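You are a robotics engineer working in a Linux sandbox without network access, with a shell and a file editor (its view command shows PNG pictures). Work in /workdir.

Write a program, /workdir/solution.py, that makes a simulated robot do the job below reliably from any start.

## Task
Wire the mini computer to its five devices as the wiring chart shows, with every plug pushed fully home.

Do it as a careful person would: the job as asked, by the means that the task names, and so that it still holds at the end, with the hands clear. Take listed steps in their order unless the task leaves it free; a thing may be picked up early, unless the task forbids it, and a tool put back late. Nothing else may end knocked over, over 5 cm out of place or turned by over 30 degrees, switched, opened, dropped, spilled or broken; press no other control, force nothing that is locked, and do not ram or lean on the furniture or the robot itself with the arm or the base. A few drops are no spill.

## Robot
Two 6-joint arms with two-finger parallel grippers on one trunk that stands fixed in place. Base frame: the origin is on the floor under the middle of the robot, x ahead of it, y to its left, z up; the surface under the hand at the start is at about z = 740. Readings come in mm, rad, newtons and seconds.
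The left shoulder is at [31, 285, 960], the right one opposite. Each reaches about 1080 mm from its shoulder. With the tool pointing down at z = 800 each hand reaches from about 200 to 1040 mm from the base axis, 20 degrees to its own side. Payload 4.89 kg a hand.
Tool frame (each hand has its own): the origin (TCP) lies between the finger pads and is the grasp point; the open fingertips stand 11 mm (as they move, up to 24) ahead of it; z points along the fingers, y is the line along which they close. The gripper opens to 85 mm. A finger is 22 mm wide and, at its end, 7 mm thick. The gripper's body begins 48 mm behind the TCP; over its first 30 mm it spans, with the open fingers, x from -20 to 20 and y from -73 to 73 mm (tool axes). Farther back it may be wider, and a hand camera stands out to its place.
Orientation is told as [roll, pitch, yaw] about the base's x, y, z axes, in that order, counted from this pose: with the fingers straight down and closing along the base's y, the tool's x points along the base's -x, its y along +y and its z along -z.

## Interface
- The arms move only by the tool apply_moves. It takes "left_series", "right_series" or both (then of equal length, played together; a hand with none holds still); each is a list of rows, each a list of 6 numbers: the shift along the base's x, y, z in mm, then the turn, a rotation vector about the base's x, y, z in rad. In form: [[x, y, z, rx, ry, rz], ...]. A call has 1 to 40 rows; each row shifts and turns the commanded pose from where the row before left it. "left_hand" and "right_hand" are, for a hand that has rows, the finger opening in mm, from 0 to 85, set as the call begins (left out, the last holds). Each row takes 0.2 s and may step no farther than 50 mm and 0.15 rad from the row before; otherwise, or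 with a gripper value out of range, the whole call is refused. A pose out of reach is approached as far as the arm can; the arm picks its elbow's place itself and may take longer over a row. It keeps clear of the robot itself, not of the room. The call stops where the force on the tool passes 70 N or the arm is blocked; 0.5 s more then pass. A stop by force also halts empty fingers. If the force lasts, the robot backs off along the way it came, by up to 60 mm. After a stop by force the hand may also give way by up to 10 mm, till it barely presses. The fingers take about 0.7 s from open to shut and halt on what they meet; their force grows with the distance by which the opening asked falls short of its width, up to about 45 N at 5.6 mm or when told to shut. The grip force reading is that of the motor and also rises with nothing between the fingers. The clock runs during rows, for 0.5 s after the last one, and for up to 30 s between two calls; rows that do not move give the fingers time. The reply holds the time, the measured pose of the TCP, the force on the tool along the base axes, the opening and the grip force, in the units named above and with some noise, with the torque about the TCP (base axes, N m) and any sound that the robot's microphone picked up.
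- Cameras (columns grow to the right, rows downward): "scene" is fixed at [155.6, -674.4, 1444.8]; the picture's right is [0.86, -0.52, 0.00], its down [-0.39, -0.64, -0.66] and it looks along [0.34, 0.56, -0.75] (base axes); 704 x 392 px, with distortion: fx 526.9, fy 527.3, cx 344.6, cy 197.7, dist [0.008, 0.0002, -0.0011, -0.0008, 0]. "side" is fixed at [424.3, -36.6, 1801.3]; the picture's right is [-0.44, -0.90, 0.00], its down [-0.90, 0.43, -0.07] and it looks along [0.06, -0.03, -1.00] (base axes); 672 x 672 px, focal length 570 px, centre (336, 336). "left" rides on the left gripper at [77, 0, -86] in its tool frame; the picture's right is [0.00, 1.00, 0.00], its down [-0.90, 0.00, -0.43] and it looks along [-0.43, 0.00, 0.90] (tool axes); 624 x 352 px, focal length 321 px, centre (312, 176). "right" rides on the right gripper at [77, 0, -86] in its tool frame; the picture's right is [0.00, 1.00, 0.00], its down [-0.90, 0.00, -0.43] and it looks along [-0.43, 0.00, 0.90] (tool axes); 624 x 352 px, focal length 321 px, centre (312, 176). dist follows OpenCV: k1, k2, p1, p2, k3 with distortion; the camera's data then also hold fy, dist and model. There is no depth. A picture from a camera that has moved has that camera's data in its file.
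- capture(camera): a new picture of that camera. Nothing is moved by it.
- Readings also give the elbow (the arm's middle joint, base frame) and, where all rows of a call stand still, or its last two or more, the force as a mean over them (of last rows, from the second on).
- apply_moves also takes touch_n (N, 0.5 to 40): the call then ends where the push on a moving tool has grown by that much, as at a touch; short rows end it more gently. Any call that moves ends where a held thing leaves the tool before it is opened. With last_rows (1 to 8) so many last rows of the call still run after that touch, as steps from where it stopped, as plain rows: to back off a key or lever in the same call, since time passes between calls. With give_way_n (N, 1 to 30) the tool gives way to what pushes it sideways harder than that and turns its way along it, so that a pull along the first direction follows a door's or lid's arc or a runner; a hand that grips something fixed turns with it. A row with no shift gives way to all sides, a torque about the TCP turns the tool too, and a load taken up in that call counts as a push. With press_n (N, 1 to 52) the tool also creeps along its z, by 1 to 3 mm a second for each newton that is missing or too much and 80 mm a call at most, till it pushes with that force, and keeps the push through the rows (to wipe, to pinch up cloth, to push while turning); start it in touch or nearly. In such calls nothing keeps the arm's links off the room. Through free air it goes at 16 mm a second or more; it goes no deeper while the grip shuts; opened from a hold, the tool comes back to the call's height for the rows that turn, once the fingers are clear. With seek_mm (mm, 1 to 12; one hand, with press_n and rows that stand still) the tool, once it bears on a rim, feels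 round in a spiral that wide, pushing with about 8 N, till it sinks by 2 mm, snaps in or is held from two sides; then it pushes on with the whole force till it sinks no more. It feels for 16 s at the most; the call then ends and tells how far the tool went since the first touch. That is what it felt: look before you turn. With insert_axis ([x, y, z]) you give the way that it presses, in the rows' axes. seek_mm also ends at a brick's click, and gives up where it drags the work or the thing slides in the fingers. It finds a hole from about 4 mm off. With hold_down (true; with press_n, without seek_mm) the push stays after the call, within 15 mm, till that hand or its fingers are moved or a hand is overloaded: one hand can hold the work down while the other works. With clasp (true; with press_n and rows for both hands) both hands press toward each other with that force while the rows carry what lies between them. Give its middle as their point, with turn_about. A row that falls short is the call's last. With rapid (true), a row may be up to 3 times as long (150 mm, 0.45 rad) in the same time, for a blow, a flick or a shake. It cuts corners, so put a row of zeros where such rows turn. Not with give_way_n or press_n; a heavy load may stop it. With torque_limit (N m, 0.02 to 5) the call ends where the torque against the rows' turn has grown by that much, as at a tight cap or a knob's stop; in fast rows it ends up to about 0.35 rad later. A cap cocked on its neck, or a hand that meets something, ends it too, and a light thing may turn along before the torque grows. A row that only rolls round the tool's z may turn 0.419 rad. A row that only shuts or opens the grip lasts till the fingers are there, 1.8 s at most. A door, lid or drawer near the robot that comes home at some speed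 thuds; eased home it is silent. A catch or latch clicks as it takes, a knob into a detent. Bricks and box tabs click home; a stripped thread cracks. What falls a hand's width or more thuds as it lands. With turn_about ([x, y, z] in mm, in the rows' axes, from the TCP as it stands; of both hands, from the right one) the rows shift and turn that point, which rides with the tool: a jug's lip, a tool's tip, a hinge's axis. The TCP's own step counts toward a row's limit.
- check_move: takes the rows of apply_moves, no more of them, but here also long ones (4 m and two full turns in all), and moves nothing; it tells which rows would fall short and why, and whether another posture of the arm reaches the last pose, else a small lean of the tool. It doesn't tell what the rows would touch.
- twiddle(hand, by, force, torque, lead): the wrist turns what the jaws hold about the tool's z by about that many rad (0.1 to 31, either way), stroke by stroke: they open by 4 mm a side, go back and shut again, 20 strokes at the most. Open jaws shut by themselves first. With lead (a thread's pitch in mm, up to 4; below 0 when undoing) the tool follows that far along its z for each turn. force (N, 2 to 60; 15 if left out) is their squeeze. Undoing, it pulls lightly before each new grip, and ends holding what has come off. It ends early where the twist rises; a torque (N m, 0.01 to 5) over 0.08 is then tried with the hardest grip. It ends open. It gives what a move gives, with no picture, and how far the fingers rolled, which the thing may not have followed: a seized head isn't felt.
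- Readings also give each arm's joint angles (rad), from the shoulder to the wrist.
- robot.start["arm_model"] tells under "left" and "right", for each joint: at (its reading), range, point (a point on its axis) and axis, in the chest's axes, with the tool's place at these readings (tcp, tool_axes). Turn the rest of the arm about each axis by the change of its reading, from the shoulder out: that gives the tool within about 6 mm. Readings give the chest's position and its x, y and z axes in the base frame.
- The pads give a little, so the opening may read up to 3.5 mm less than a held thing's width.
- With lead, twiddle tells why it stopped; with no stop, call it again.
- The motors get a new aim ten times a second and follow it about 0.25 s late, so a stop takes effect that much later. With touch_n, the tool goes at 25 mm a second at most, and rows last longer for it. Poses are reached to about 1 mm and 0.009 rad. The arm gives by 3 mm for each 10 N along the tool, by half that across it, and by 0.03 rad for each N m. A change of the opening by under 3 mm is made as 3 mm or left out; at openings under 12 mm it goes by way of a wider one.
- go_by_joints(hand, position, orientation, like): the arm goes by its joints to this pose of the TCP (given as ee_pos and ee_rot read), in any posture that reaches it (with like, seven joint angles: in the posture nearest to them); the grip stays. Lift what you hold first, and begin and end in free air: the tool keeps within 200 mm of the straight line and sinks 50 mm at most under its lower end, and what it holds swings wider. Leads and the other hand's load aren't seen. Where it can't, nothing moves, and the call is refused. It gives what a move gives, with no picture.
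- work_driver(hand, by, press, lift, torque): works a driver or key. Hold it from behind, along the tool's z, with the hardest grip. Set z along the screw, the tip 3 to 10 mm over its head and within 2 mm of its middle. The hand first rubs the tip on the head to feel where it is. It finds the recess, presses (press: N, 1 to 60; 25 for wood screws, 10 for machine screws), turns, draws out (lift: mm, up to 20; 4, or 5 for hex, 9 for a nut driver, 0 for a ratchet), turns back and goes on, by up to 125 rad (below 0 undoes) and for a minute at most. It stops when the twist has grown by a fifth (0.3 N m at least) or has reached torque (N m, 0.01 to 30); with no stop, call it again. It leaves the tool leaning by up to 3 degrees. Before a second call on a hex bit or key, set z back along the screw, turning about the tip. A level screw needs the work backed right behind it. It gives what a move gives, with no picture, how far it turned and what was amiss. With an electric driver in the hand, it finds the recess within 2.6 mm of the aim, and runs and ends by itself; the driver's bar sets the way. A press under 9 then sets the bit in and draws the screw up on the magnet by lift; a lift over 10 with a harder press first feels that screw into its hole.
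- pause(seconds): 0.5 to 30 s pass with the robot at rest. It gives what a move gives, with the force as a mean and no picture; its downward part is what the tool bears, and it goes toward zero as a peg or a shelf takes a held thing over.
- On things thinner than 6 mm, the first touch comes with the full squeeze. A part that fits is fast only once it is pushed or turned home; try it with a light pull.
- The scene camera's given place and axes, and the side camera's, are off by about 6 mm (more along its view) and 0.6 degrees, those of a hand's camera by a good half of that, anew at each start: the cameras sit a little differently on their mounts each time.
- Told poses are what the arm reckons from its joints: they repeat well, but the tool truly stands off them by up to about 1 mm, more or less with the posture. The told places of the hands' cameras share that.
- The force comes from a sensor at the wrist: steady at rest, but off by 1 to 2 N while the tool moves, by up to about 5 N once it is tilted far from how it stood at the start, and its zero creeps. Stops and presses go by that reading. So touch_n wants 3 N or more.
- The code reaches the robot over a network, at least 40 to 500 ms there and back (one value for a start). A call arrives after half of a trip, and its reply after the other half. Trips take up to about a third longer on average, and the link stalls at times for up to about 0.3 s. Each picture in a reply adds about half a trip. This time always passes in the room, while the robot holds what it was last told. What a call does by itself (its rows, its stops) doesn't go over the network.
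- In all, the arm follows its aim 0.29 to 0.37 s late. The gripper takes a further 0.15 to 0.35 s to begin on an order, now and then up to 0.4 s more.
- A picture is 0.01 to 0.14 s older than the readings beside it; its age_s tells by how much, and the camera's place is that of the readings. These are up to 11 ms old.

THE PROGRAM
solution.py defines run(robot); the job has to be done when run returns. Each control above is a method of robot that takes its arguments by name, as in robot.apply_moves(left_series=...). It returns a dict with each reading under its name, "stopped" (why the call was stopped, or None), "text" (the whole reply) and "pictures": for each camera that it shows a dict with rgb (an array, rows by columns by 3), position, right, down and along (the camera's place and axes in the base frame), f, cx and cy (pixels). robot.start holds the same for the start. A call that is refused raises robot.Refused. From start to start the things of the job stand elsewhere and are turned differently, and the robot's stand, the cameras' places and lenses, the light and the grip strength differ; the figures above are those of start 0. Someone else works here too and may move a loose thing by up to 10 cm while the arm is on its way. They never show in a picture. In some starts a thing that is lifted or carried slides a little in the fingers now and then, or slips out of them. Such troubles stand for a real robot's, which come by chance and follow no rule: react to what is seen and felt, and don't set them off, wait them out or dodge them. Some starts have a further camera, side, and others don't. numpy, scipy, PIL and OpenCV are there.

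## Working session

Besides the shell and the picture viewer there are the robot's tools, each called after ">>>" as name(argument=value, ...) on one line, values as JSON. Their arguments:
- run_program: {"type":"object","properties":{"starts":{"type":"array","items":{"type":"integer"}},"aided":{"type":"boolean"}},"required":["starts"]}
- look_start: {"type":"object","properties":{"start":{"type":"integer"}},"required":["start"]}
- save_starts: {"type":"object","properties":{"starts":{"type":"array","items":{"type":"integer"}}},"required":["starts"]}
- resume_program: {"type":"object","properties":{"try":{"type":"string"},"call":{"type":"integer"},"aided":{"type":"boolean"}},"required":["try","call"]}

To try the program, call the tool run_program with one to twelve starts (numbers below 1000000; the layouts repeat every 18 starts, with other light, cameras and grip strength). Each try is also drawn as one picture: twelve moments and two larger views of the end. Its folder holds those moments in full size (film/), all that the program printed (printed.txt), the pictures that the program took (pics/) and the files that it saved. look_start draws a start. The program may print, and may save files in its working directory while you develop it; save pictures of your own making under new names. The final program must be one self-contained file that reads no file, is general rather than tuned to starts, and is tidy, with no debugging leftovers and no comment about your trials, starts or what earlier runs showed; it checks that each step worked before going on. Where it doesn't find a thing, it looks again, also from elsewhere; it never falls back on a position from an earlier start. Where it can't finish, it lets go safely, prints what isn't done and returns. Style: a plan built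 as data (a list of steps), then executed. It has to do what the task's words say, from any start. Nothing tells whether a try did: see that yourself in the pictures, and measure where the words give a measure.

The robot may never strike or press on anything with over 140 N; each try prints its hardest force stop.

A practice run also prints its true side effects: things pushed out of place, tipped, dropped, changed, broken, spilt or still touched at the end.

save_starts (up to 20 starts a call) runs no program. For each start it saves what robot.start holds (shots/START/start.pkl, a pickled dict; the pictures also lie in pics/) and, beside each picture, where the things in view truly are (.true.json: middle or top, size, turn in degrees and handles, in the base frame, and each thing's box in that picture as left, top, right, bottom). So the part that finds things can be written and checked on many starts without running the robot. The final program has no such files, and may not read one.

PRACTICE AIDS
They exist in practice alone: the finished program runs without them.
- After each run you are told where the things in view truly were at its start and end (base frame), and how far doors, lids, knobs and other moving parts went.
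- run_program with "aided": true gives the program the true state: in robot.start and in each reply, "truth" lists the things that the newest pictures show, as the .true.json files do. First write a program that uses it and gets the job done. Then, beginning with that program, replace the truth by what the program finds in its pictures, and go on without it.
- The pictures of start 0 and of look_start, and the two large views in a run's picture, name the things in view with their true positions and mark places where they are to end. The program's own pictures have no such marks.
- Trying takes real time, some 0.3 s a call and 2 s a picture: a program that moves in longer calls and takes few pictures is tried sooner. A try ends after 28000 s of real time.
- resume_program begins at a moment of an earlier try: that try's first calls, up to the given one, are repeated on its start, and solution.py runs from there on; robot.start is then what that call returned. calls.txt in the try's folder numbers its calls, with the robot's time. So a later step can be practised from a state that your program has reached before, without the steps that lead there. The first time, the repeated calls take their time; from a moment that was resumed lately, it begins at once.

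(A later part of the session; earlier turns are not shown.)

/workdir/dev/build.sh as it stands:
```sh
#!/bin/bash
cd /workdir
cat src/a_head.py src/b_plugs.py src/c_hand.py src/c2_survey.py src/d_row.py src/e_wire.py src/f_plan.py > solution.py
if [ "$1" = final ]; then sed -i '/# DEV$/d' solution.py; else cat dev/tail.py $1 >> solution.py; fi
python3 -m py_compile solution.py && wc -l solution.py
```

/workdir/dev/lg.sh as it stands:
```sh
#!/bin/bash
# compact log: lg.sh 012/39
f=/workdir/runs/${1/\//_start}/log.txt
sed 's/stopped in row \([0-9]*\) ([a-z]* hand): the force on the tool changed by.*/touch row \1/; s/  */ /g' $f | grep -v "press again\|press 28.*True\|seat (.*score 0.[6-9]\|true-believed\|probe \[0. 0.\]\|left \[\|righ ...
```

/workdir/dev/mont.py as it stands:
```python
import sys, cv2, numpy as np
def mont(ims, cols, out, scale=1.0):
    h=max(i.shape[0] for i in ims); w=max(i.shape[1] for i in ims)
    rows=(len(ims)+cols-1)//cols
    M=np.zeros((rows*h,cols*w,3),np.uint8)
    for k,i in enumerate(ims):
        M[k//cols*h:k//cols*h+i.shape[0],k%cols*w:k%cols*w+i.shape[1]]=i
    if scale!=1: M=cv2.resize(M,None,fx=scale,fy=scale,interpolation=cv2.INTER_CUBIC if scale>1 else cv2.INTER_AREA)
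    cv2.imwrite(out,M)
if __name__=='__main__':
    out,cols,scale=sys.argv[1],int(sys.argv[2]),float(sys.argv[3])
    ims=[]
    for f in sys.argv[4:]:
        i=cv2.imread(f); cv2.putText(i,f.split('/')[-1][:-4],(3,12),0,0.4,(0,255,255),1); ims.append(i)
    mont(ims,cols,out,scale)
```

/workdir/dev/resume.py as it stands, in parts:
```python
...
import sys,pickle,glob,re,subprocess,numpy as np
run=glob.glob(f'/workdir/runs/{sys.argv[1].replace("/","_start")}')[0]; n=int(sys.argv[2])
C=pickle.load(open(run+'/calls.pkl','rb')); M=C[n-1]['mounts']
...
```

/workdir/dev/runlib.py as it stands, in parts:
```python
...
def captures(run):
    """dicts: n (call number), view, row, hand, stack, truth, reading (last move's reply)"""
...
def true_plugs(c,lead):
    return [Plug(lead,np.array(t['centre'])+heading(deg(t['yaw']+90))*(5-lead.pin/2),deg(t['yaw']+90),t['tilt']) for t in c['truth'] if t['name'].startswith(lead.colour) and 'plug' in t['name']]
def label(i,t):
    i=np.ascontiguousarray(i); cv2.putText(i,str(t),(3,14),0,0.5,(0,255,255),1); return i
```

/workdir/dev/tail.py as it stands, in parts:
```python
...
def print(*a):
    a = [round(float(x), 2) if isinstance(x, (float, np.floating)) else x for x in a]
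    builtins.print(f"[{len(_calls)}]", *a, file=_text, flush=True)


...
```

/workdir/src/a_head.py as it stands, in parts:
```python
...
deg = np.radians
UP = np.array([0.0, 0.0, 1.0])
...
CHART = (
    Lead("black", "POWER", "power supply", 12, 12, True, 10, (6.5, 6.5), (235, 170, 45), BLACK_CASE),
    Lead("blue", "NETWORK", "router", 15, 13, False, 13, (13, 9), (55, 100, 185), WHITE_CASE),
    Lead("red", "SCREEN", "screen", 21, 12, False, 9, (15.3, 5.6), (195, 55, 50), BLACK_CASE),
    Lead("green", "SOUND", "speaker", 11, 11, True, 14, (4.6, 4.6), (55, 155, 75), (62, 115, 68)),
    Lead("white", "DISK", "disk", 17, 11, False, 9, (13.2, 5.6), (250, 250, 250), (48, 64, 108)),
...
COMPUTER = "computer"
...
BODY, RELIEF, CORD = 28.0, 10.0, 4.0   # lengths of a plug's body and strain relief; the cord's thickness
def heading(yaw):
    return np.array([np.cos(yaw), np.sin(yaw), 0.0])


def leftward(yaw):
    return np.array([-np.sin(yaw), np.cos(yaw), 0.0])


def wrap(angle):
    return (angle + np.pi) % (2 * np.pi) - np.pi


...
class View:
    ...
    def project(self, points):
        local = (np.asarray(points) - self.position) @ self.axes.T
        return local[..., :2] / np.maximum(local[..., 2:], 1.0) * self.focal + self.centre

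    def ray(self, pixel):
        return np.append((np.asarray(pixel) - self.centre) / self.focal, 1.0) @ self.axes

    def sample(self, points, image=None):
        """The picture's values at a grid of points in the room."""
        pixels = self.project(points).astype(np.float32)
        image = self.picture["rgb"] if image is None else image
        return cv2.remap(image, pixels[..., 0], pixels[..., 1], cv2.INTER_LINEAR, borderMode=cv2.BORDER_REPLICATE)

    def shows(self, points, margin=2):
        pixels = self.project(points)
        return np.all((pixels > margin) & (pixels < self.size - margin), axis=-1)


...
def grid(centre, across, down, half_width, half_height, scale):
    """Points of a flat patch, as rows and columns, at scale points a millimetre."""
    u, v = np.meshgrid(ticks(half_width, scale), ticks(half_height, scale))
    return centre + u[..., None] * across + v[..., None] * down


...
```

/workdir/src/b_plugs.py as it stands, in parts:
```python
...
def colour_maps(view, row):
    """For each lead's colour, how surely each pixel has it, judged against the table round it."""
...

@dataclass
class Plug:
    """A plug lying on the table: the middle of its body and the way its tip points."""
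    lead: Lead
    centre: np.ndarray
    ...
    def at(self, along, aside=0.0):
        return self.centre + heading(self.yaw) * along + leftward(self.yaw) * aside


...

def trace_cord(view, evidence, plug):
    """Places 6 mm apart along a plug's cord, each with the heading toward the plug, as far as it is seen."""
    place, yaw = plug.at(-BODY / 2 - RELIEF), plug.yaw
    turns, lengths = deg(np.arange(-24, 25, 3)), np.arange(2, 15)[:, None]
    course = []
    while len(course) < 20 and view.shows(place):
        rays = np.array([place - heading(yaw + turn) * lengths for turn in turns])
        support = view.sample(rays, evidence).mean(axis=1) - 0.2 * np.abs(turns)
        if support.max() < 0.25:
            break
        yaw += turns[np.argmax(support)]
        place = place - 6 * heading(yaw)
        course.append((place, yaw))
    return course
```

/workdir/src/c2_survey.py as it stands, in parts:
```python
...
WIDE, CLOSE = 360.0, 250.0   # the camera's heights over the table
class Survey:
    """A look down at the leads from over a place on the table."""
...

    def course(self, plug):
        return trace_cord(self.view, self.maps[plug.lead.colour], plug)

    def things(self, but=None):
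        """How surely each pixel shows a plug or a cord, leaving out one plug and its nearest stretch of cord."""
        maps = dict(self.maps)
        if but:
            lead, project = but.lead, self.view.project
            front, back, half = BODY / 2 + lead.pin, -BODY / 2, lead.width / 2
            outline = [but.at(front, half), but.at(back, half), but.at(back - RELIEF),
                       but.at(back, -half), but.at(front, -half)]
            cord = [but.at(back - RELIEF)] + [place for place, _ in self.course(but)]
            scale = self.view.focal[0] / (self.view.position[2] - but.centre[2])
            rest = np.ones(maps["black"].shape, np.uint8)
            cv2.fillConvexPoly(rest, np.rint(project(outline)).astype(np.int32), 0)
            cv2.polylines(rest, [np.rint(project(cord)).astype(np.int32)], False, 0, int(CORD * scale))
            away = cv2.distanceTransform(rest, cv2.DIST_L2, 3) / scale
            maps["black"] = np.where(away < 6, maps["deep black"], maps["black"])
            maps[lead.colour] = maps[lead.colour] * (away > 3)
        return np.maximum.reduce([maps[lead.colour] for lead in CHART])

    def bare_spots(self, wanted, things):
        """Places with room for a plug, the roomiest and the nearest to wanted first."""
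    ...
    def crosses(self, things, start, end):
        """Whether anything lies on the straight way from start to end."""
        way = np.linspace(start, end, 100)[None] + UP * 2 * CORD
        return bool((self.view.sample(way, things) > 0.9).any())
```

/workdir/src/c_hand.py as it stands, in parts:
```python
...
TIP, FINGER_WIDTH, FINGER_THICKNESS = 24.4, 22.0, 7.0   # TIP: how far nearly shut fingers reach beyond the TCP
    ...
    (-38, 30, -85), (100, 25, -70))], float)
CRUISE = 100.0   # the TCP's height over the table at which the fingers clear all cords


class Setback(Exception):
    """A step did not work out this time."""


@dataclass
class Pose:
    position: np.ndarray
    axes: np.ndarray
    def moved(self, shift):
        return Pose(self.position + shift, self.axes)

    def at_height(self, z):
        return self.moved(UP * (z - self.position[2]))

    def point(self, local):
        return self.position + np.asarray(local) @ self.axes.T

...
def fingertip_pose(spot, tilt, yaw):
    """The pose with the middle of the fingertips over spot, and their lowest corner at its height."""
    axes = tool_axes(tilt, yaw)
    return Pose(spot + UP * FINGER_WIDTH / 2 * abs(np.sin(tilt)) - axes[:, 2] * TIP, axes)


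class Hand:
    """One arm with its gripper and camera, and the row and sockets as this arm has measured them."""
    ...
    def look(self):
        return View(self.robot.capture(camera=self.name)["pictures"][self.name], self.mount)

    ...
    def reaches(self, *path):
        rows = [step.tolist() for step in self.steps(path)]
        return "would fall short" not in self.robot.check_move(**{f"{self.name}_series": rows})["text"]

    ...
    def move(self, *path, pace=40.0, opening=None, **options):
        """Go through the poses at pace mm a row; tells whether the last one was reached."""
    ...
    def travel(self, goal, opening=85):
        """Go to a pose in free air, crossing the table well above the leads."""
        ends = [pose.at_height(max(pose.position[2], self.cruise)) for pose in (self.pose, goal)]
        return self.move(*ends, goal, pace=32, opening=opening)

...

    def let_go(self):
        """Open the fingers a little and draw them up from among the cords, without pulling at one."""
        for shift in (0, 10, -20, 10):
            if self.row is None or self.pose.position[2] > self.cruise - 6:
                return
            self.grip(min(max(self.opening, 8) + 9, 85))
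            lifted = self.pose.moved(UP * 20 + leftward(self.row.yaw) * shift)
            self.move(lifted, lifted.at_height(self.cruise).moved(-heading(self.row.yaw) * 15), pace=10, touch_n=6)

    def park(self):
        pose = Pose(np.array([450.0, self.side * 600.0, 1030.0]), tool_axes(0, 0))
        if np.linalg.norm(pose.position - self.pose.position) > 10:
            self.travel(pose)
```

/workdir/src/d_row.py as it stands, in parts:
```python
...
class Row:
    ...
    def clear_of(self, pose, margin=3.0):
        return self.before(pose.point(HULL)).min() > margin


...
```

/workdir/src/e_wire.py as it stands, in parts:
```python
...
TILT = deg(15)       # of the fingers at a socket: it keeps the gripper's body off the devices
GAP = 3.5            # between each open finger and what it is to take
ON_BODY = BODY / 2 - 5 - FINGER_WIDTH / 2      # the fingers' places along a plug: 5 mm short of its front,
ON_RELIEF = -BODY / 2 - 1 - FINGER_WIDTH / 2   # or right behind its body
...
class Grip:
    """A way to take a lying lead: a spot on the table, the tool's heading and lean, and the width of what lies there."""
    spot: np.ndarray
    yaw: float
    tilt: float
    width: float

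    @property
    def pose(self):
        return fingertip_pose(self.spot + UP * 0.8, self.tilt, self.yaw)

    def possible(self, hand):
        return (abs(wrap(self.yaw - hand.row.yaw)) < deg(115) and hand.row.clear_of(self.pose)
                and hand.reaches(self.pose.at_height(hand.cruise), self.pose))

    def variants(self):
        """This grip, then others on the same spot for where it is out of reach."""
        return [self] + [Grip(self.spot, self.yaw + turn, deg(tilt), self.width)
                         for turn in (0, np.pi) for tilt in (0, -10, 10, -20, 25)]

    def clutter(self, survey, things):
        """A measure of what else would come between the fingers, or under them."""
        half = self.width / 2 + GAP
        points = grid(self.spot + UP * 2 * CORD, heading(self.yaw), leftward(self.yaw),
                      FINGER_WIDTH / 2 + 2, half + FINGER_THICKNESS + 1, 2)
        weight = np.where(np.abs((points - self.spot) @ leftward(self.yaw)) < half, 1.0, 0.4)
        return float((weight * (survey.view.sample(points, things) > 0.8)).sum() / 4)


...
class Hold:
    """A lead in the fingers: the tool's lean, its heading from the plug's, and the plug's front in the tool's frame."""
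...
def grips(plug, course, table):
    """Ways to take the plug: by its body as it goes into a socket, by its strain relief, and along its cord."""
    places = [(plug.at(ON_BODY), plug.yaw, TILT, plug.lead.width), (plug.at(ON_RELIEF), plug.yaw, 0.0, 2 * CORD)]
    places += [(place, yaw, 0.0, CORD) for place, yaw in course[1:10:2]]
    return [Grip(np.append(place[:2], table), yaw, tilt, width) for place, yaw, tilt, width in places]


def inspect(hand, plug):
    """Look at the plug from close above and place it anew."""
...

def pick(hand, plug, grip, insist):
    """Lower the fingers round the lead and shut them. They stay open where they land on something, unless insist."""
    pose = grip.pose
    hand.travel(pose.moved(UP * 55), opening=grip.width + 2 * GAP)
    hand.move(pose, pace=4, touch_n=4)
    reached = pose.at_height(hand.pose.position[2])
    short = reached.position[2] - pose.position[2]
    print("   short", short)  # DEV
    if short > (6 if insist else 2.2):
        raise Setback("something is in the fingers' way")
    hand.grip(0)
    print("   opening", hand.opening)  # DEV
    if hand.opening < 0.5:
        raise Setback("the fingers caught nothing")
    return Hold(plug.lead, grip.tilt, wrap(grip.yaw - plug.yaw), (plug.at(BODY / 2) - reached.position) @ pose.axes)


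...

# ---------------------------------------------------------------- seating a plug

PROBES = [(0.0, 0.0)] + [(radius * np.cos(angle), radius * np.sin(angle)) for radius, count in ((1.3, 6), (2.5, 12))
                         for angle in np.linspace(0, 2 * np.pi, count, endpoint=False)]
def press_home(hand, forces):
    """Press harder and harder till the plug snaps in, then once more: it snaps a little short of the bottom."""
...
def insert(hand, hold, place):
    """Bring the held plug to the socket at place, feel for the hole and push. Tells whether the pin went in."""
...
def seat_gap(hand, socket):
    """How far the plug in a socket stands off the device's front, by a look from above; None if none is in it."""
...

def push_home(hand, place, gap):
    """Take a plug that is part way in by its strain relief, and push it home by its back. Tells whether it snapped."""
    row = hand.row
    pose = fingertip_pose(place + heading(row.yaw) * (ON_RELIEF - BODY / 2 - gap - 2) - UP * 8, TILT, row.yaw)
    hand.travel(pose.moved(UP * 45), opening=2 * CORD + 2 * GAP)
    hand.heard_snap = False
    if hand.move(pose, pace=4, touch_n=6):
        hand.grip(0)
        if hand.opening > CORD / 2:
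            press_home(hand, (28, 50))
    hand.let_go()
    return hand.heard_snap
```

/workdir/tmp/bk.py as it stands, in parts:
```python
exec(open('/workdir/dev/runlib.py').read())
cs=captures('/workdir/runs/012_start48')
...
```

View /workdir/tmp/m.png

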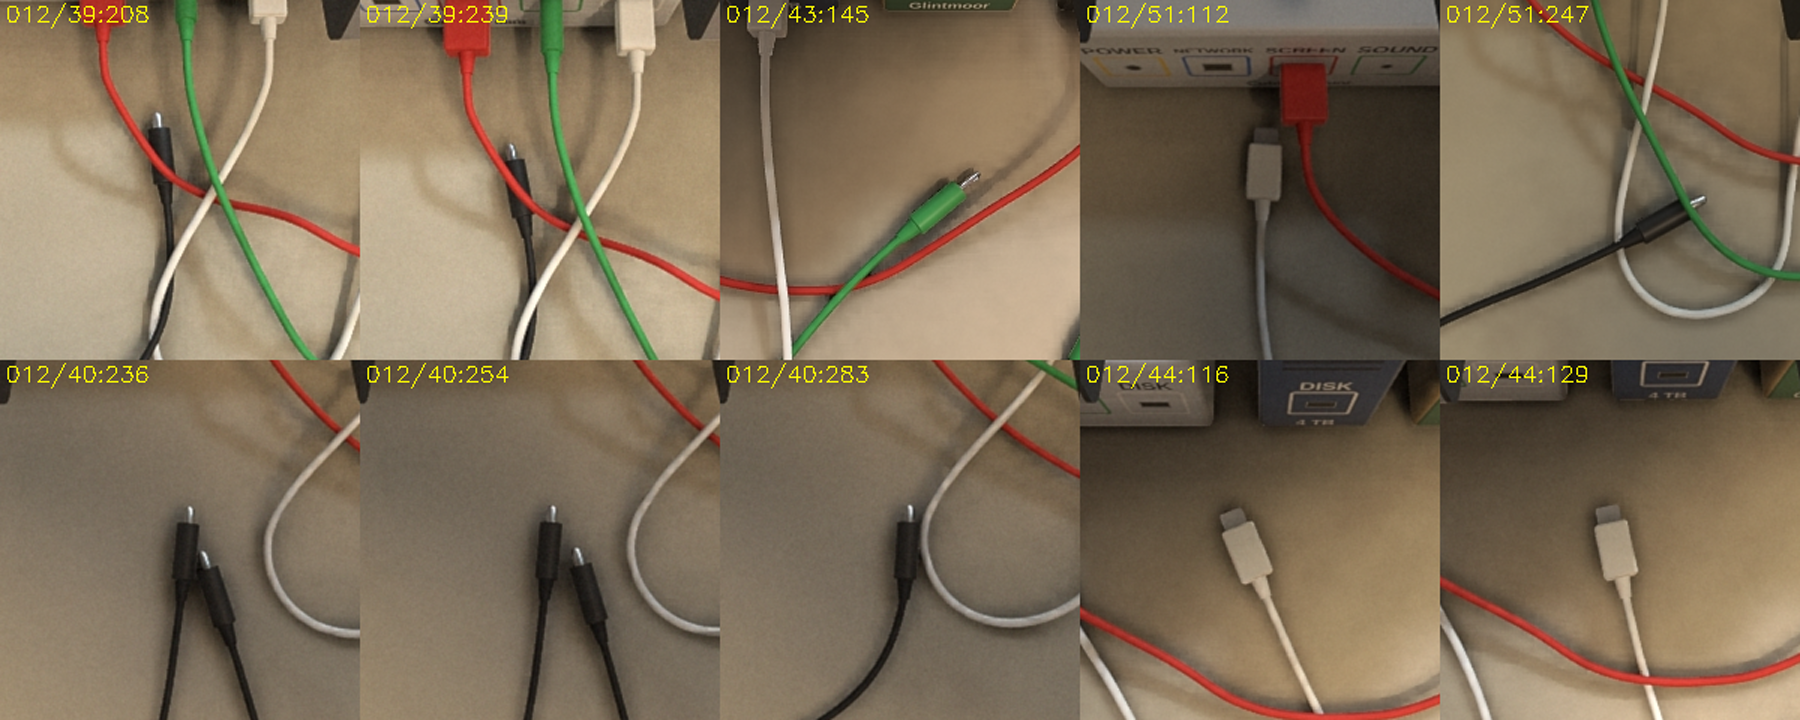

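```bash
cd /workdir && rm -rf src_v3 && cp -r src src_v3 && python3 - <<'E'
import re
def sub(f,a,b):
    s=open(f).read(); assert s.count(a)==1,(f,a,s.count(a)); open(f,'w').write(s.replace(a,b))
def between(f,a,b,new):
    s=open(f).read(); i=s.index(a); j=s.index(b,i) if b else len(s); open(f,'w').write(s[:i]+new+s[j:])

sub('src/a_head.py','''    def ray(self, pixel):
        return np.append((np.asarray(pixel) - self.centre) / self.focal, 1.0) @ self.axes
''','''    def behind(self, point, z):
        """The point at height z that shows at the same place in the picture."""
        return self.position + (point - self.position) * (self.position[2] - z) / (self.position[2] - point[2])
''')
between('src/b_plugs.py','def trace_cord',None,'''def trace_cord(view, evidence, others, place, yaw):
    """Places 6 mm apart along a cord, each with the heading back to its start. It is followed under others, too."""
    turns, lengths = deg(np.arange(-24, 25, 3)), np.arange(2, 15)[:, None]
    hints = np.maximum(evidence, 0.45 * others)
    course, seen = [], 0
    while len(course) < min(seen + 14, 70) and view.shows(place):
        rays = np.array([place - heading(yaw + turn) * lengths for turn in turns])
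        support = view.sample(rays, hints).mean(axis=1) - 0.2 * np.abs(turns)
        if support.max() < 0.25:
            break
        yaw += turns[np.argmax(support)]
        place = place - 6 * heading(yaw)
        course.append((place, yaw))
        if view.sample(place[None, None], evidence) > 0.5:
            seen = len(course)
    return course[:seen]
''')
sub('src/c2_survey.py','''    def course(self, plug):
        return trace_cord(self.view, self.maps[plug.lead.colour], plug)
''','''    def others(self, lead):
        """How surely each pixel shows another lead."""
        return np.maximum.reduce([self.maps[other.colour] for other in CHART if other != lead])

    def course(self, plug):
        start = self.view.behind(plug.at(-BODY / 2 - RELIEF), self.row.table + CORD)
        return trace_cord(self.view, self.maps[plug.lead.colour], self.others(plug.lead), start, plug.yaw)
''')
sub('src/c2_survey.py','self.course(but)]','self.course(but)[:20]]')

sub('src/c_hand.py','''CRUISE = 100.0   # the TCP's height over the table at which the fingers clear all cords
''','''CRUISE = 100.0   # the TCP's height over the table at which the fingers clear all cords
FREE = 220.0     # and that to which no plugged-in cord can be lifted
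''')
sub('src/c_hand.py','''    """A step did not work out this time."""
''','''    """A step did not work out this time."""


class Caught(Exception):
    """A cord holds a hand, which must not be moved any more."""
''')
sub('src/c_hand.py','''    @property
    def cruise(self):''','''    @property
    def force(self):
        return np.array(self.reading[f"{self.name}_force"], float)

    @property
    def cruise(self):''')
between('src/c_hand.py','    def let_go','    def park','''    def let_go(self):
        """Open the fingers a little and draw them up. A taut cord clings to them; it drops off once they give way."""
        if self.row is None or self.pose.position[2] > self.cruise - 6:
            return
        self.grip(min(max(self.opening, 8) + 9, 85))
        for limit in (5, 5, 5, 8, 12, 20, 30, 40):
            before, lifted = self.force, self.pose.moved(UP * 20)
            self.move(lifted, lifted.at_height(self.row.table + FREE).moved(-heading(self.row.yaw) * 25), pace=20, touch_n=limit)
            if not self.reading["stopped"]:
                return
            pull = self.force - before
            self.move(self.pose.moved(heading(np.arctan2(pull[1], pull[0])) * 35), pace=10, touch_n=5)
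        raise Caught(f"a cord holds the {self.name} hand")

''')

f='src/e_wire.py'
between(f,'def pick(','# ---------------------------------------------------------------- seating','''def pick(hand, grip, leeway):
    """Lower the fingers round the lead and shut them, unless they land on something higher than leeway."""
    pose = grip.pose
    hand.travel(pose.moved(UP * 55), opening=grip.width + 2 * GAP)
    hand.move(pose, pace=4, touch_n=4)
    reached = pose.at_height(hand.pose.position[2])
    print("   short", reached.position[2] - pose.position[2])  # DEV
    if reached.position[2] > pose.position[2] + leeway:
        raise Setback("something is in the fingers' way")
    hand.grip(0)
    print("   opening", hand.opening)  # DEV
    if hand.opening < 0.5:
        raise Setback("the fingers caught nothing")
    return reached


def carry(hand, goal, height):
    """Take what is held to goal by way of that height; it ends early if a cord pulls or the hold is lost."""
    return hand.move(hand.pose.at_height(height), goal.at_height(height), goal, pace=10, touch_n=8)


def lay_ready(hand, hold, plug, survey, back):
    """Take the held plug to a bare spot about so far back from where it lay, pointing toward the devices."""
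    row, lead = hand.row, hold.lead
    things = survey.things(but=plug)
    off = wrap(plug.yaw - row.yaw)
    yaw = row.yaw + (np.sign(off) * deg(80) if abs(hold.turn) > np.pi / 2 else off - np.clip(off, -1, 1) * 0.6)
    for spot in survey.bare_spots(plug.at(-back), things)[:200:4]:
        laid = Plug(lead, spot + UP * lead.height / 2, yaw, 1.0)
        goal = hold.pose(laid.at(BODY / 2), yaw)
        later = Grip(spot - heading(row.yaw) * 15, yaw, TILT, lead.width)
        if row.clear_of(goal) and later.possible(hand):
            start, end = (np.append(pose.point([0, 0, TIP])[:2], row.table) for pose in (hand.pose, goal))
            lift = 50 if survey.crosses(things, start, end) or hand.pose.position[2] > goal.position[2] + 10 else 6
            print("   lay ready", laid, "lift", lift)  # DEV
            carry(hand, goal.moved(UP * 5), goal.position[2] + lift)
            break
    hand.move(hand.pose.at_height(hold.pose(plug.centre, yaw).position[2]), pace=3, touch_n=4)
    hand.let_go()


def draw_out(hand, survey, lead, course):
    """Take a cord where it lies clear and pull it lengthwise, to bring the plug at its start out from among others."""
    row, others = hand.row, survey.others(lead)
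    options = []
    for k, (place, yaw) in enumerate(course[8:40]):
        grip, shift = Grip(place - UP * CORD, yaw, 0.0, 3 * CORD), -heading(yaw) * DRAW
        if row.before(place + shift) > 100:
            cost = 2 * k + 2 * grip.clutter(survey, others) + 60 * survey.crosses(others, grip.spot, grip.spot + shift)
            options.append((cost, grip, shift))
    for cost, best, shift in sorted(options, key=lambda option: option[0]):
        for grip in best.variants():
            if grip.possible(hand) and hand.reaches(grip.pose, grip.pose.moved(shift)):
                print("   draw", grip.spot, shift, "cost", cost)  # DEV
                goal = pick(hand, grip, leeway=6).moved(shift + UP * 4)
                carry(hand, goal, goal.position[2] + 6)
                hand.let_go()
                return
    raise Setback("its cord can't be taken")


''')
sub(f,'''

@dataclass
class Grip:''','''DRAW = 70.0          # how far a cord is pulled to free its plug


@dataclass
class Grip:''')
between(f,'def push_home',None,'''def push_home(hand, socket, gap):
    """Push a plug that is part way in by its back, where the fingers can't slide along it. Tells whether it snapped."""
    row, lead = hand.row, socket[0]
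    middle = hand.sockets[socket] - heading(row.yaw) * (BODY / 2 + max(gap, 0))
    beside, behind = (fingertip_pose(middle + heading(row.yaw) * along - UP * 7, TILT, row.yaw)
                      for along in (ON_BODY - 2, ON_RELIEF - 2))
    hand.travel(beside.moved(UP * 45), opening=lead.width + 2 * GAP)
    hand.heard_snap = False
    hand.move(beside, behind, pace=4, touch_n=8)
    if np.linalg.norm(hand.pose.position - behind.position) < 4:
        hand.grip(0)
        if hand.opening > CORD / 2:
            press_home(hand, (28, 40, 50))
    hand.let_go()
    return hand.heard_snap
''')
E
cat > src/f_plan.py <<'E'


# ---------------------------------------------------------------- the steps and the plan

class Job:
    """The hands, and what is known of the work."""

    def __init__(self, robot):
        self.hands = {name: Hand(robot, name) for name in ("left", "right")}
        self.row = None
        self.filled = set()   # sockets, as (lead, device), with their plug in
        self.home = {}        # those of them where it is pushed home, with the gap that was seen then
        self.done = False

    def use(self, name):
        """That hand, with the other one out of its way."""
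        for other in self.hands:
            if other != name:
                self.hands[other].park()
        return self.hands[name]

    def server(self, lead):
        """The name of the hand on whose side the lead's device stands."""
        return next((name for name, hand in self.hands.items() if (lead, lead.device) in hand.sockets), None)


class Efforts:
    """What has been tried on one plug, so that the next attempt differs."""

    def __init__(self):
        self.grips = []   # the numbers of the grips used since it was last moved
        self.moves = self.draws = self.attempts = 0


def ends(lead):
    return [(lead, COMPUTER), (lead, lead.device)]


def confirm(job, hand, socket, snapped=False):
    """Look at a socket, push its plug home unless it has just snapped in or has stayed put, and note how it stands."""
    gap, known = seat_gap(hand, socket), job.home.pop(socket, None)
    if gap is not None and gap >= (SEATED if snapped else -np.inf if known is None else known + 2):
        snapped |= push_home(hand, socket, gap)
        gap = seat_gap(hand, socket)
    job.filled.discard(socket)
    if gap is not None:
        job.filled.add(socket)
        if gap < (SEATED if snapped or known is not None else 1.0):
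            job.home[socket] = gap


def seated_plugs(job, hand, lead):
    return [Plug(lead, hand.sockets[socket] - heading(hand.row.yaw) * BODY / 2, hand.row.yaw, 1.0)
            for socket in ends(lead) if socket in job.filled]


def find_loose(job, hand, lead):
    """The lead's loose plugs from right to left, and the survey that shows them best."""
    row, seated = hand.row, seated_plugs(job, hand, lead)
    middle = np.mean([row.aside(hand.sockets[socket]) for socket in ends(lead)])
    looks = []
    for aside, before in ((0, 150), (150, 240), (-150, 240), (200, 110), (-200, 110)):
        survey = Survey(hand, row.at(middle + hand.side * aside, before), WIDE)
        plugs = [plug for plug in survey.plugs(lead)
                 if all(np.linalg.norm(survey.view.behind(mate.centre, plug.centre[2]) - plug.centre) > 30 for mate in seated)]
        plugs = plugs[:2 - len(seated)]
        print("  survey", plugs)  # DEV
        looks.append((sorted(plugs, key=lambda plug: row.aside(plug.centre)), survey))
        if sum(plug.score > 0.65 for plug in plugs) + len(seated) == 2:
            break
    return max(looks, key=lambda look: sum(plug.score for plug in look[0]))


def choose_plug(job, hand, plugs):
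    """A plug and its socket. Left goes to left and right to right; first the plug that moves away from its mate."""
    aside = hand.row.aside
    empty = sorted(set(ends(plugs[0].lead)) - job.filled, key=lambda socket: aside(hand.sockets[socket]))
    outward = [side * (aside(hand.sockets[empty[k]]) - aside(plugs[k].centre)) for k, side in ((0, -1), (-1, 1))]
    k = 0 if outward[0] > outward[1] else -1
    return plugs[k], empty[k]


def choose_grip(hand, plug, survey, efforts):
    """The least troubled grip as (cost, number, grip, whether it serves to push the plug in)."""
    things = survey.things(but=plug)
    choices = grips(plug, survey.course(plug), hand.row.table)
    print("   inspect", plug, "clutter", [round(grip.clutter(survey, things)) for grip in choices])  # DEV
    options = []
    for k, choice in enumerate(choices):
        cost = choice.clutter(survey, things) + 6 * k + 40 * efforts.grips.count(k)
        options += [(cost + (0 if grip is choices[0] else 20 + 12 * efforts.moves), k, grip, grip is choices[0])
                    for grip in choice.variants()]
    options.sort(key=lambda option: option[0])
    return next((option for option in options if option[2].possible(hand)), (np.inf, 0, None, False))


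def handle_plug(job, hand, lead, efforts):
    """Seat one plug of the lead, or move it to where it can be taken."""
    plugs, wide = find_loose(job, hand, lead)
    if not plugs:
        for mate in seated_plugs(job, hand, lead):
            draw_out(hand, wide, lead, [(place, yaw + np.pi) for place, yaw in reversed(wide.course(mate))])
        raise Setback("no loose plug was in view")
    plug, socket = choose_plug(job, hand, plugs)
    plug, close = inspect(hand, plug)
    cost, k, grip, direct = choose_grip(hand, plug, close, efforts)
    if cost > 55 + 40 * efforts.draws:
        efforts.draws += 1
        wide = Survey(hand, plug.at(-100), WIDE)
        draw_out(hand, wide, lead, wide.course(plug))
        efforts.grips.clear()
        return
    print("   grip", k, "tilt", np.degrees(grip.tilt), "turn", np.degrees(wrap(grip.yaw - plug.yaw)))  # DEV
    efforts.grips.append(k)
    pose = pick(hand, grip, leeway=2.2 if efforts.attempts < 3 else 6)
    hold = Hold(lead, grip.tilt, wrap(grip.yaw - plug.yaw), (plug.at(BODY / 2) - pose.position) @ pose.axes)
    if direct and -1.5 < hand.opening - lead.width < 1.0 and insert(hand, hold, hand.sockets[socket]):
        snapped = hand.heard_snap
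        hand.let_go()
        confirm(job, hand, socket, snapped)
        print("seated" if socket in job.home else "setback: not home", socket)  # DEV
    else:
        lay_ready(hand, hold, plug, wide, back=25 + 15 * efforts.moves)
        efforts.moves += 1
        efforts.grips.clear()


def connect(job, lead):
    """Seat one more plug of a lead, unless both are in."""
    filled, efforts = len(job.filled), Efforts()
    while job.server(lead) and not job.filled.issuperset(ends(lead)) and len(job.filled) == filled and efforts.attempts < 9:
        hand = job.use(job.server(lead))
        try:
            handle_plug(job, hand, lead, efforts)
        except Setback as setback:
            print(f"{lead.colour} lead: {setback}")
            hand.let_go()
        efforts.attempts += 1


def review(job):
    """Look at every socket: later work may have pulled at a plug."""
    for lead in sorted(filter(job.server, CHART), key=job.server):
        for socket in ends(lead):
            confirm(job, job.use(job.server(lead)), socket)
    job.done = len(job.home) == 2 * len(CHART)


# The power lead comes first, so that no other lead drags it among the cords on the right. Next comes the screen's:
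# it spans the widest, so its cord stays near the devices and off the other plugs.
ORDER = [next(lead for lead in CHART if lead.port == port) for port in ("POWER", "SCREEN", "DISK", "SOUND", "NETWORK")]
PREPARATION = [(find_row,), (calibrate, "left"), (calibrate, "right"), (find_devices,)]
ROUND = [(connect, lead) for lead in ORDER for _ in ends(lead)] + [(review,)]
PLAN = PREPARATION + 3 * ROUND   # a later round only makes good what the review has found wanting


def follow_plan(job, robot):
    for step in PLAN:
        action, *arguments = step
        try:
            action(job, *arguments)
        except (Setback, robot.Refused) as trouble:
            print(f"{action.__name__}: {trouble}")
            for hand in job.hands.values():
                hand.let_go()
            if step in PREPARATION:
                break
        if job.done:
            break
    for hand in job.hands.values():
        hand.park()


def run(robot):
    job = Job(robot)
    try:
        follow_plan(job, robot)
    except Caught as trouble:
        print(f"Stopped: {trouble}")
    missing = [f"{lead.colour} lead at the {device}" for each in CHART for lead, device in ends(each)
               if (lead, device) not in job.home]
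    print("Not done: " + ", ".join(missing) if missing else "All ten plugs are home.")
E
python3 - <<'E'
f='/workdir/src/e_wire.py'; s=open(f).read()
s=s.replace('''PROBES = [(0.0, 0.0)]''','''SEATED = 6.0   # the widest gap at which a plug that has snapped in may be seen to stand
PROBES = [(0.0, 0.0)]''')
open(f,'w').write(s)
E
grep -n "\.ray(" src/*.py dev/*.py; dev/build.sh
cat > tmp/tr.py <<'E'
exec(open('/workdir/dev/runlib.py').read())
class S(Survey):
    def __init__(s,c):
        s.row=row=c['row']; s.view=c['view']; s.maps=colour_maps(s.view,row)
        s.points=grid(row.at(row.aside(s.view.position),175,CORD),heading(row.yaw),leftward(row.yaw),165,340,1)
ims=[]
for a in sys.argv[1:]:
    r,n,col=a.split(':'); cs=captures(glob.glob('/workdir/runs/'+r.replace('/','_start'))[0]); c=min(cs,key=lambda c:abs(c['n']-int(n)))
    s=S(c); lead=[l for l in CHART if l.colour==col][0]; im=s.view.picture['rgb'][:,:,::-1].copy()
    for j,p in enumerate(true_plugs(c,lead)):
        co=s.course(p)
        for k,(q,y) in enumerate(co):
            if k%2==j%2: cv2.circle(im,tuple(np.rint(s.view.project(q)).astype(int)),1,[(0,255,255),(255,0,255)][j%2],-1)
        print(a,len(co),end='; ')
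    ims.append(label(im[::-1,::-1].copy(),a))
mont(ims,3,'/workdir/tmp/m.png',1)
E
python3 tmp/tr.py 012/47:50:red 012/47:159:white 012/48:226:black 012/48:274:black 012/48:555:black 012/39:206:black 012/43:143:green 012/51:245:black 012/51:274:blue
```

```text
1150 solution.py
012/47:50:red 13; 012/47:50:red 14; 012/47:159:white 46; 012/47:159:white 19; 012/48:226:black 37; 012/48:226:black 70; 012/48:274:black 38; 012/48:274:black 28; 012/48:555:black 68; 012/48:555:black 0; 012/39:206:black 70; 012/39:206:black 70; 012/43:143:green 27; 012/43:143:green 13; 012/51:245:black 38; 012/51:245:black 24; 012/51:274:blue 9; 012/51:274:blue 9; 
```

View /workdir/tmp/m.png

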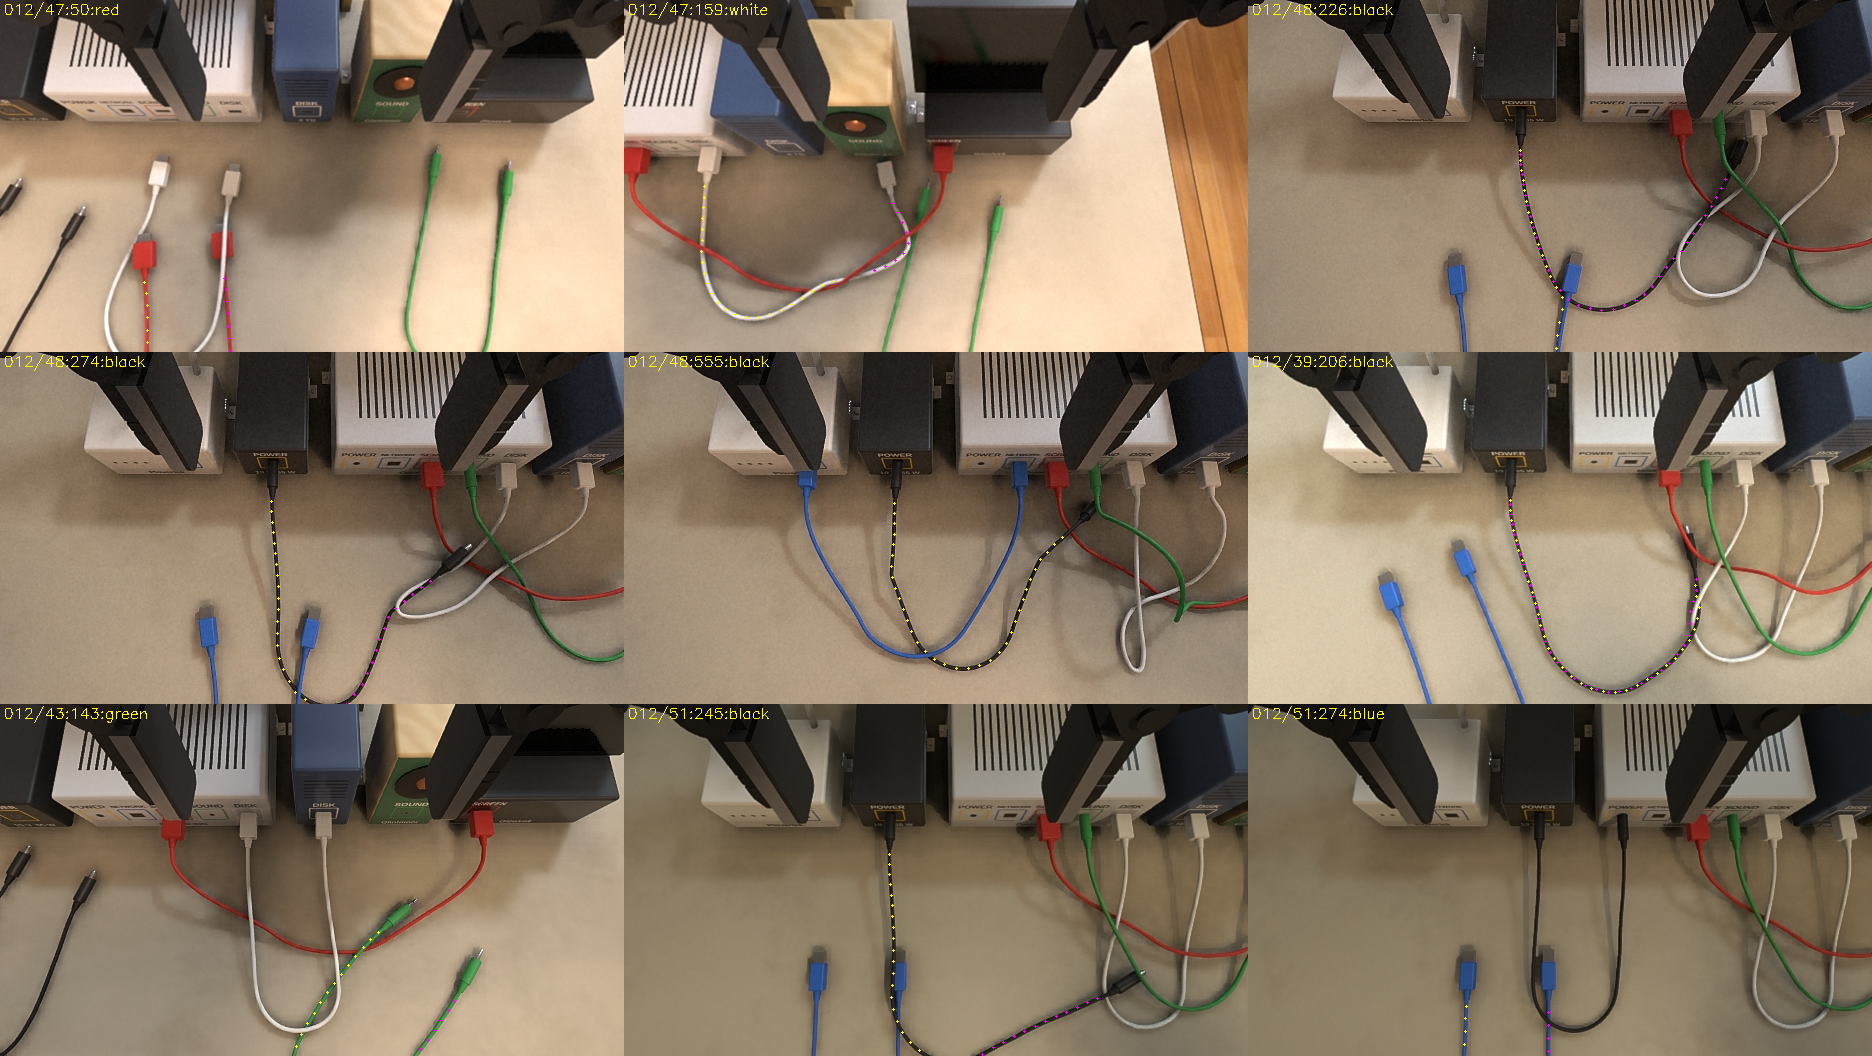

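```bash
cd /workdir && python3 - <<'E'
f='/workdir/src/e_wire.py'; s=open(f).read()
s=s.replace('''        if row.before(place + shift) > 100:
''','''        if row.before(place + shift) > 100 and row.before(place) < 280 and row.before(course[0][0]) < 270 - DRAW:
''')
open(f,'w').write(s)
E
python3 dev/resume.py 012/48 297
```

```text
1164 solution.py
```

>>> resume_program(try="012_start48", call=297, aided=true)

```text
start 48: the program ran to its end; ended at 960 s after 141 calls; force stops 0; side effects: none; picture: runs/014_start48/film.png
truly, at the start (base frame, mm): blue network lead middle [263.0, 188.0, 743.0]; blue network plug middle [381.0, 274.0, 746.0], turned -68.0 degrees; blue network plug middle [385.0, 184.0, 746.0], turned -64.0 degrees; black power lead middle [345.0, 163.0, 743.0]; black power plug middle [473.0, 227.0, 746.0], turned -80.0 degrees; black power plug middle [464.0, 146.0, 746.0], turned -77.0 degrees; white disk lead middle [357.0, 72.0, 743.0]; white disk plug middle [479.0, 90.0, 745.0], turned -102.0 degrees; white disk plug middle [481.0, 7.0, 745.0], turned -103.0 degrees; red screen lead middle [308.0, -22.0, 743.0]; red screen plug middle [437.0, -50.0, 746.0], turned -121.0 degrees; red screen plug middle [394.0, -122.0, 746.0], turned -121.0 degrees; green sound lead middle [336.0, -177.0, 742.0]; green sound plug middle [471.0, -181.0, 745.0], turned -110.0 degrees; green sound plug middle [442.0, -260.0, 745.0], turned -110.0 degrees; wiring chart middle [814.0, 40.0, 943.0], turned -90.0 degrees
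truly, at the end (base frame, mm): blue network lead middle [426.0, 191.0, 759.0]; blue network plug middle [542.0, 305.0, 774.0], turned -90.0 degrees; blue network plug middle [542.0, 80.0, 774.0], turned -90.0 degrees; black power lead middle [419.0, 157.0, 753.0]; black power plug middle [541.0, 210.0, 774.0], turned -90.0 degrees; black power plug middle [541.0, 120.0, 774.0], turned -89.0 degrees; white disk lead middle [485.0, 10.0, 767.0]; white disk plug middle [539.0, -39.0, 773.0], turned -94.0 degrees; white disk plug middle [540.0, -118.0, 774.0], turned -94.0 degrees; red screen lead middle [449.0, -123.0, 757.0]; red screen plug middle [540.0, 39.0, 773.0], turned -87.0 degrees; red screen plug middle [540.0, -289.0, 774.0], turned -91.0 degrees; green sound lead middle [426.0, -114.0, 755.0]; green sound plug middle [543.0, 0.0, 774.0], turned -90.0 degrees; green sound plug middle [543.0, -210.0, 774.0], turned -90.0 degrees
3 setbacks; 1 lays; 3 probes; [141] All ten plugs are home. [141] real 427 sim 935.5 959.5
```

```bash
cd /workdir && dev/lg.sh 014/48 | grep -v opening; python3 - <<'E'
exec(open('/workdir/dev/runlib.py').read())
cs=captures('/workdir/runs/014_start48')
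sel=[c for c in cs if c['stack'][2] in ('find_loose','handle_plug')][:8]+[cs[-1]]
mont([label(c['view'].picture['rgb'][::-1,::-1,::-1].copy(),c['n']) for c in sel],3,'/workdir/tmp/m.png',1)
E
```

```text
[2] stop: let_go<experiment touch row 6
[6] survey [<black [448.9 23.6 745.6] -50deg 0.84>]
[8] inspect <black [449.4 23.2 745.6] -50deg 0.87> clutter [53, 21, 9, 20, 59, 73, 41]
[9] grip 2 tilt 0.0 turn 0.0
[11] stop: pick<handle_plug touch row 14
[11] short 2.89
[11] black lead: something is in the fingers' way
[15] survey [<black [447.3 21.7 745.6] -52deg 0.82>]
[17] inspect <black [447.7 21.4 745.6] -50deg 0.90> clutter [48, 12, 6, 19, 57, 72, 42]
[18] grip 1 tilt 0.0 turn 0.0
[20] stop: pick<handle_plug touch row 14
[20] short 2.19
[22] lay ready <black [462.9 80.9 745.6] -20deg 1.00> lift 6
[24] stop: lay_ready<handle_plug touch row 2
[28] survey [<black [514.5 58.1 745.6] 12deg 0.72>]
[30] inspect <black [514.2 59.1 745.6] 4deg 0.81> clutter [0, 9, 7, 6, 0, 0, 15]
[31] grip 0 tilt 15.0 turn 0.0
[33] stop: pick<handle_plug touch row 10
[33] short 24.48
[33] black lead: something is in the fingers' way
[37] survey [<black [514.5 58.2 745.6] 12deg 0.72>]
[39] inspect <black [514. 58.9 745.6] 4deg 0.77> clutter [0, 26, 24, 21, 0, 0, 16]
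[40] grip 0 tilt 15.0 turn 0.0
[42] stop: pick<handle_plug touch row 11
[42] short 23.08
[42] black lead: something is in the fingers' way
[46] survey [<black [514.2 58.4 745.6] 12deg 0.68>]
[48] inspect <black [513.7 58.5 745.6] 4deg 0.79> clutter [0, 29, 32, 30, 0, 0, 15]
[53] draw [381.5 86.4 739.6] [-64.2 27.9 -0. ] cost 20.0
[55] short 0.99
[61] survey [<black [438.3 40.6 745.6] -31deg 0.75>]
[63] inspect <black [438.5 41.4 745.6] -35deg 0.85> clutter [30, 42, 35, 70, 77, 38, 0]
[64] grip 0 tilt 15.0 turn 0.0
[66] stop: pick<handle_plug touch row 14
[66] short 2.78
[79] seated (black, 'computer')
[81] survey [<blue [378.6 163. 746.1] 0deg 0.90>, <blue [379.9 274.2 746.1] 10deg 0.90>]
[83] inspect <blue [379.6 163.2 746.1] 0deg 0.95> clutter [1, 9, 37, 37, 0, 0, 0]
[84] grip 0 tilt 15.0 turn 0.0
[86] short 0.68
[99] seated (blue, 'computer')
[101] survey [<blue [386.6 276.9 746.1] 55deg 0.88>]
[103] inspect <blue [387.2 277.1 746.1] 54deg 0.93> clutter [0, 0, 0, 0, 0, 0, 0]
[104] grip 0 tilt 15.0 turn 0.0
[106] short -0.52
[119] seated (blue, 'router')
[141] All ten plugs are home.
[141] real 427 sim 935.5 959.5
```

View /workdir/tmp/m.png

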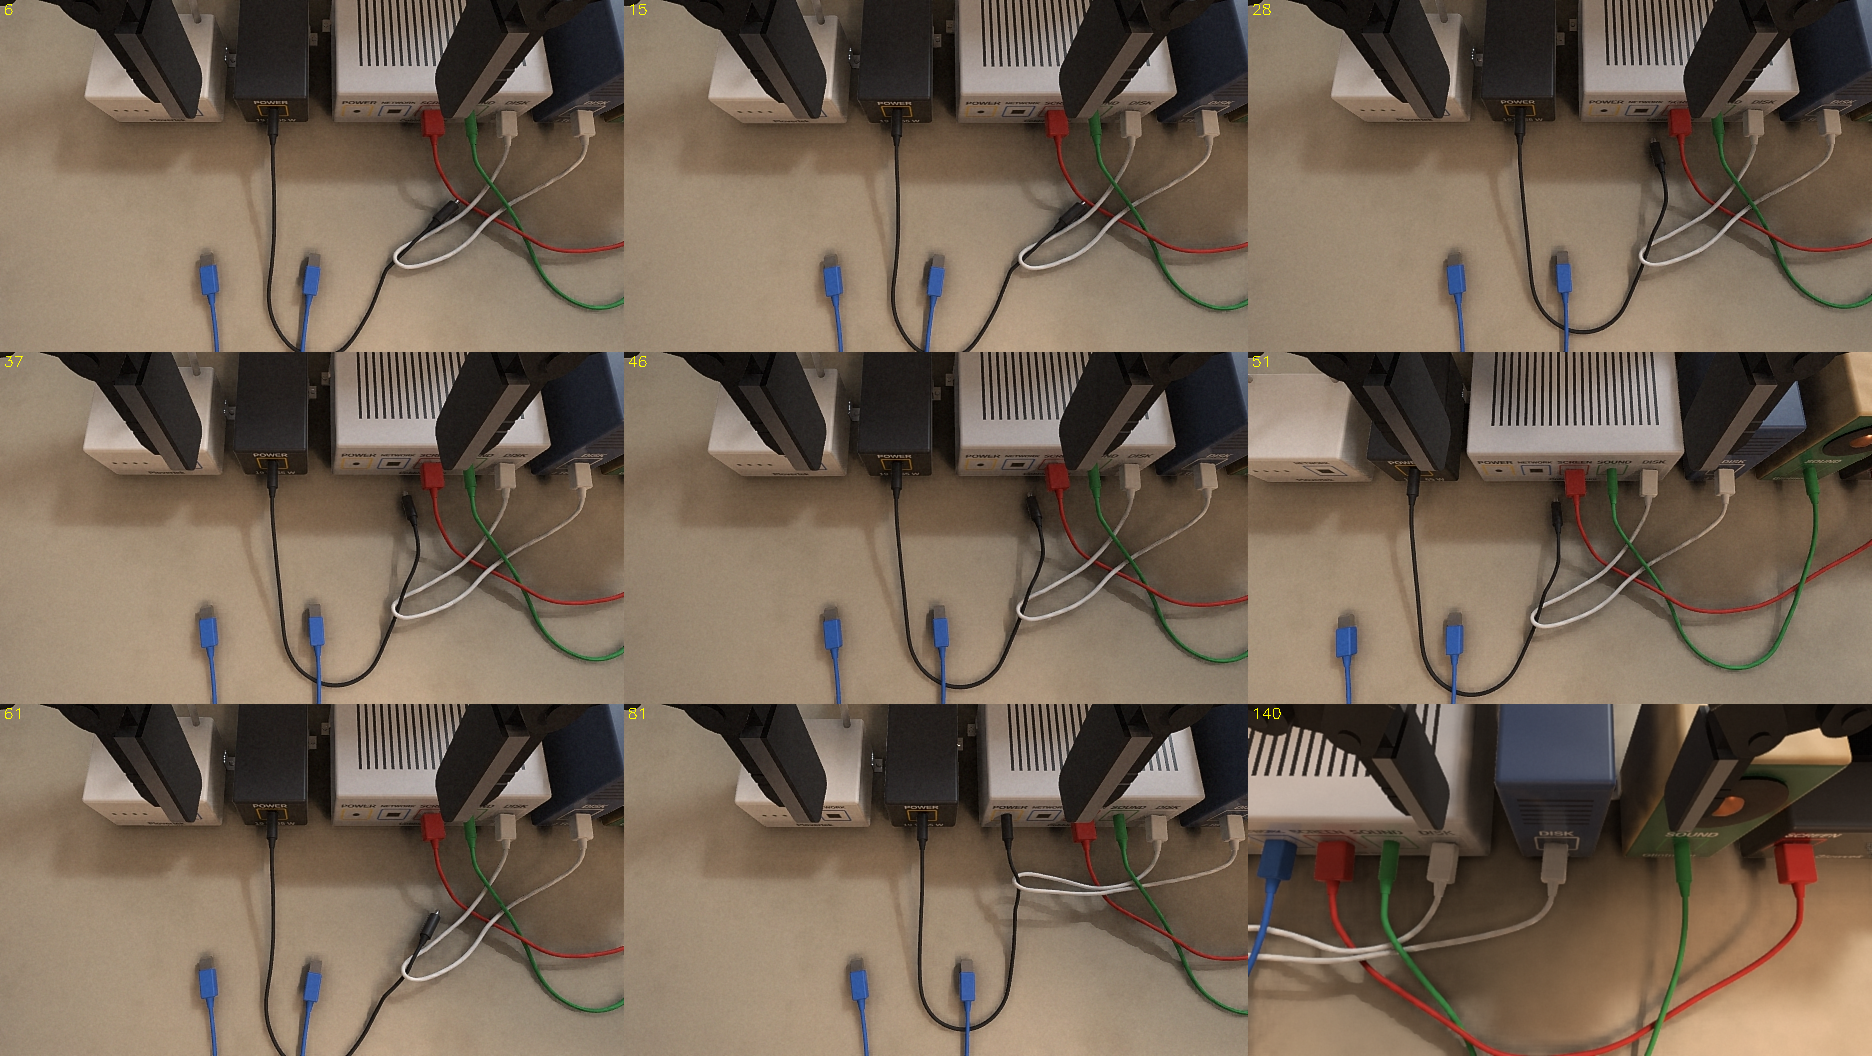

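```bash
cd /workdir && dev/build.sh && cat dev/final.py
```

```text
1150 solution.py
import pickle,glob,sys,re,json
HOME=dict(red=14,white=14,black=13,blue=12,green=11)
for run in sorted(glob.glob(f'/workdir/runs/{sys.argv[1]}_start*')):
    C=pickle.load(open(run+'/calls.pkl','rb'))
    S={}
    face=None
    for c in C:
        for t in c['reply'].get('truth',[]):
            if t['name']=='wiring chart': face=t['centre'][0]-260
            if 'plug' in t['name'] and t['centre'][2]>770 and face and face-t['centre'][0]<20:
                S[t['name'].split()[0],round(t['centre'][1]/20)]=t
    print(run.split('/')[-1],[(k[0],t['centre'][1],face-t['centre'][0]-HOME[k[0]],t['yaw']+90,t['tilt']-90) for k,t in S.items() if abs(face-t['centre'][0]-HOME[k[0]])>0.5 or abs(t['yaw']+90)>1 or abs(t['tilt']-90)>1])
```

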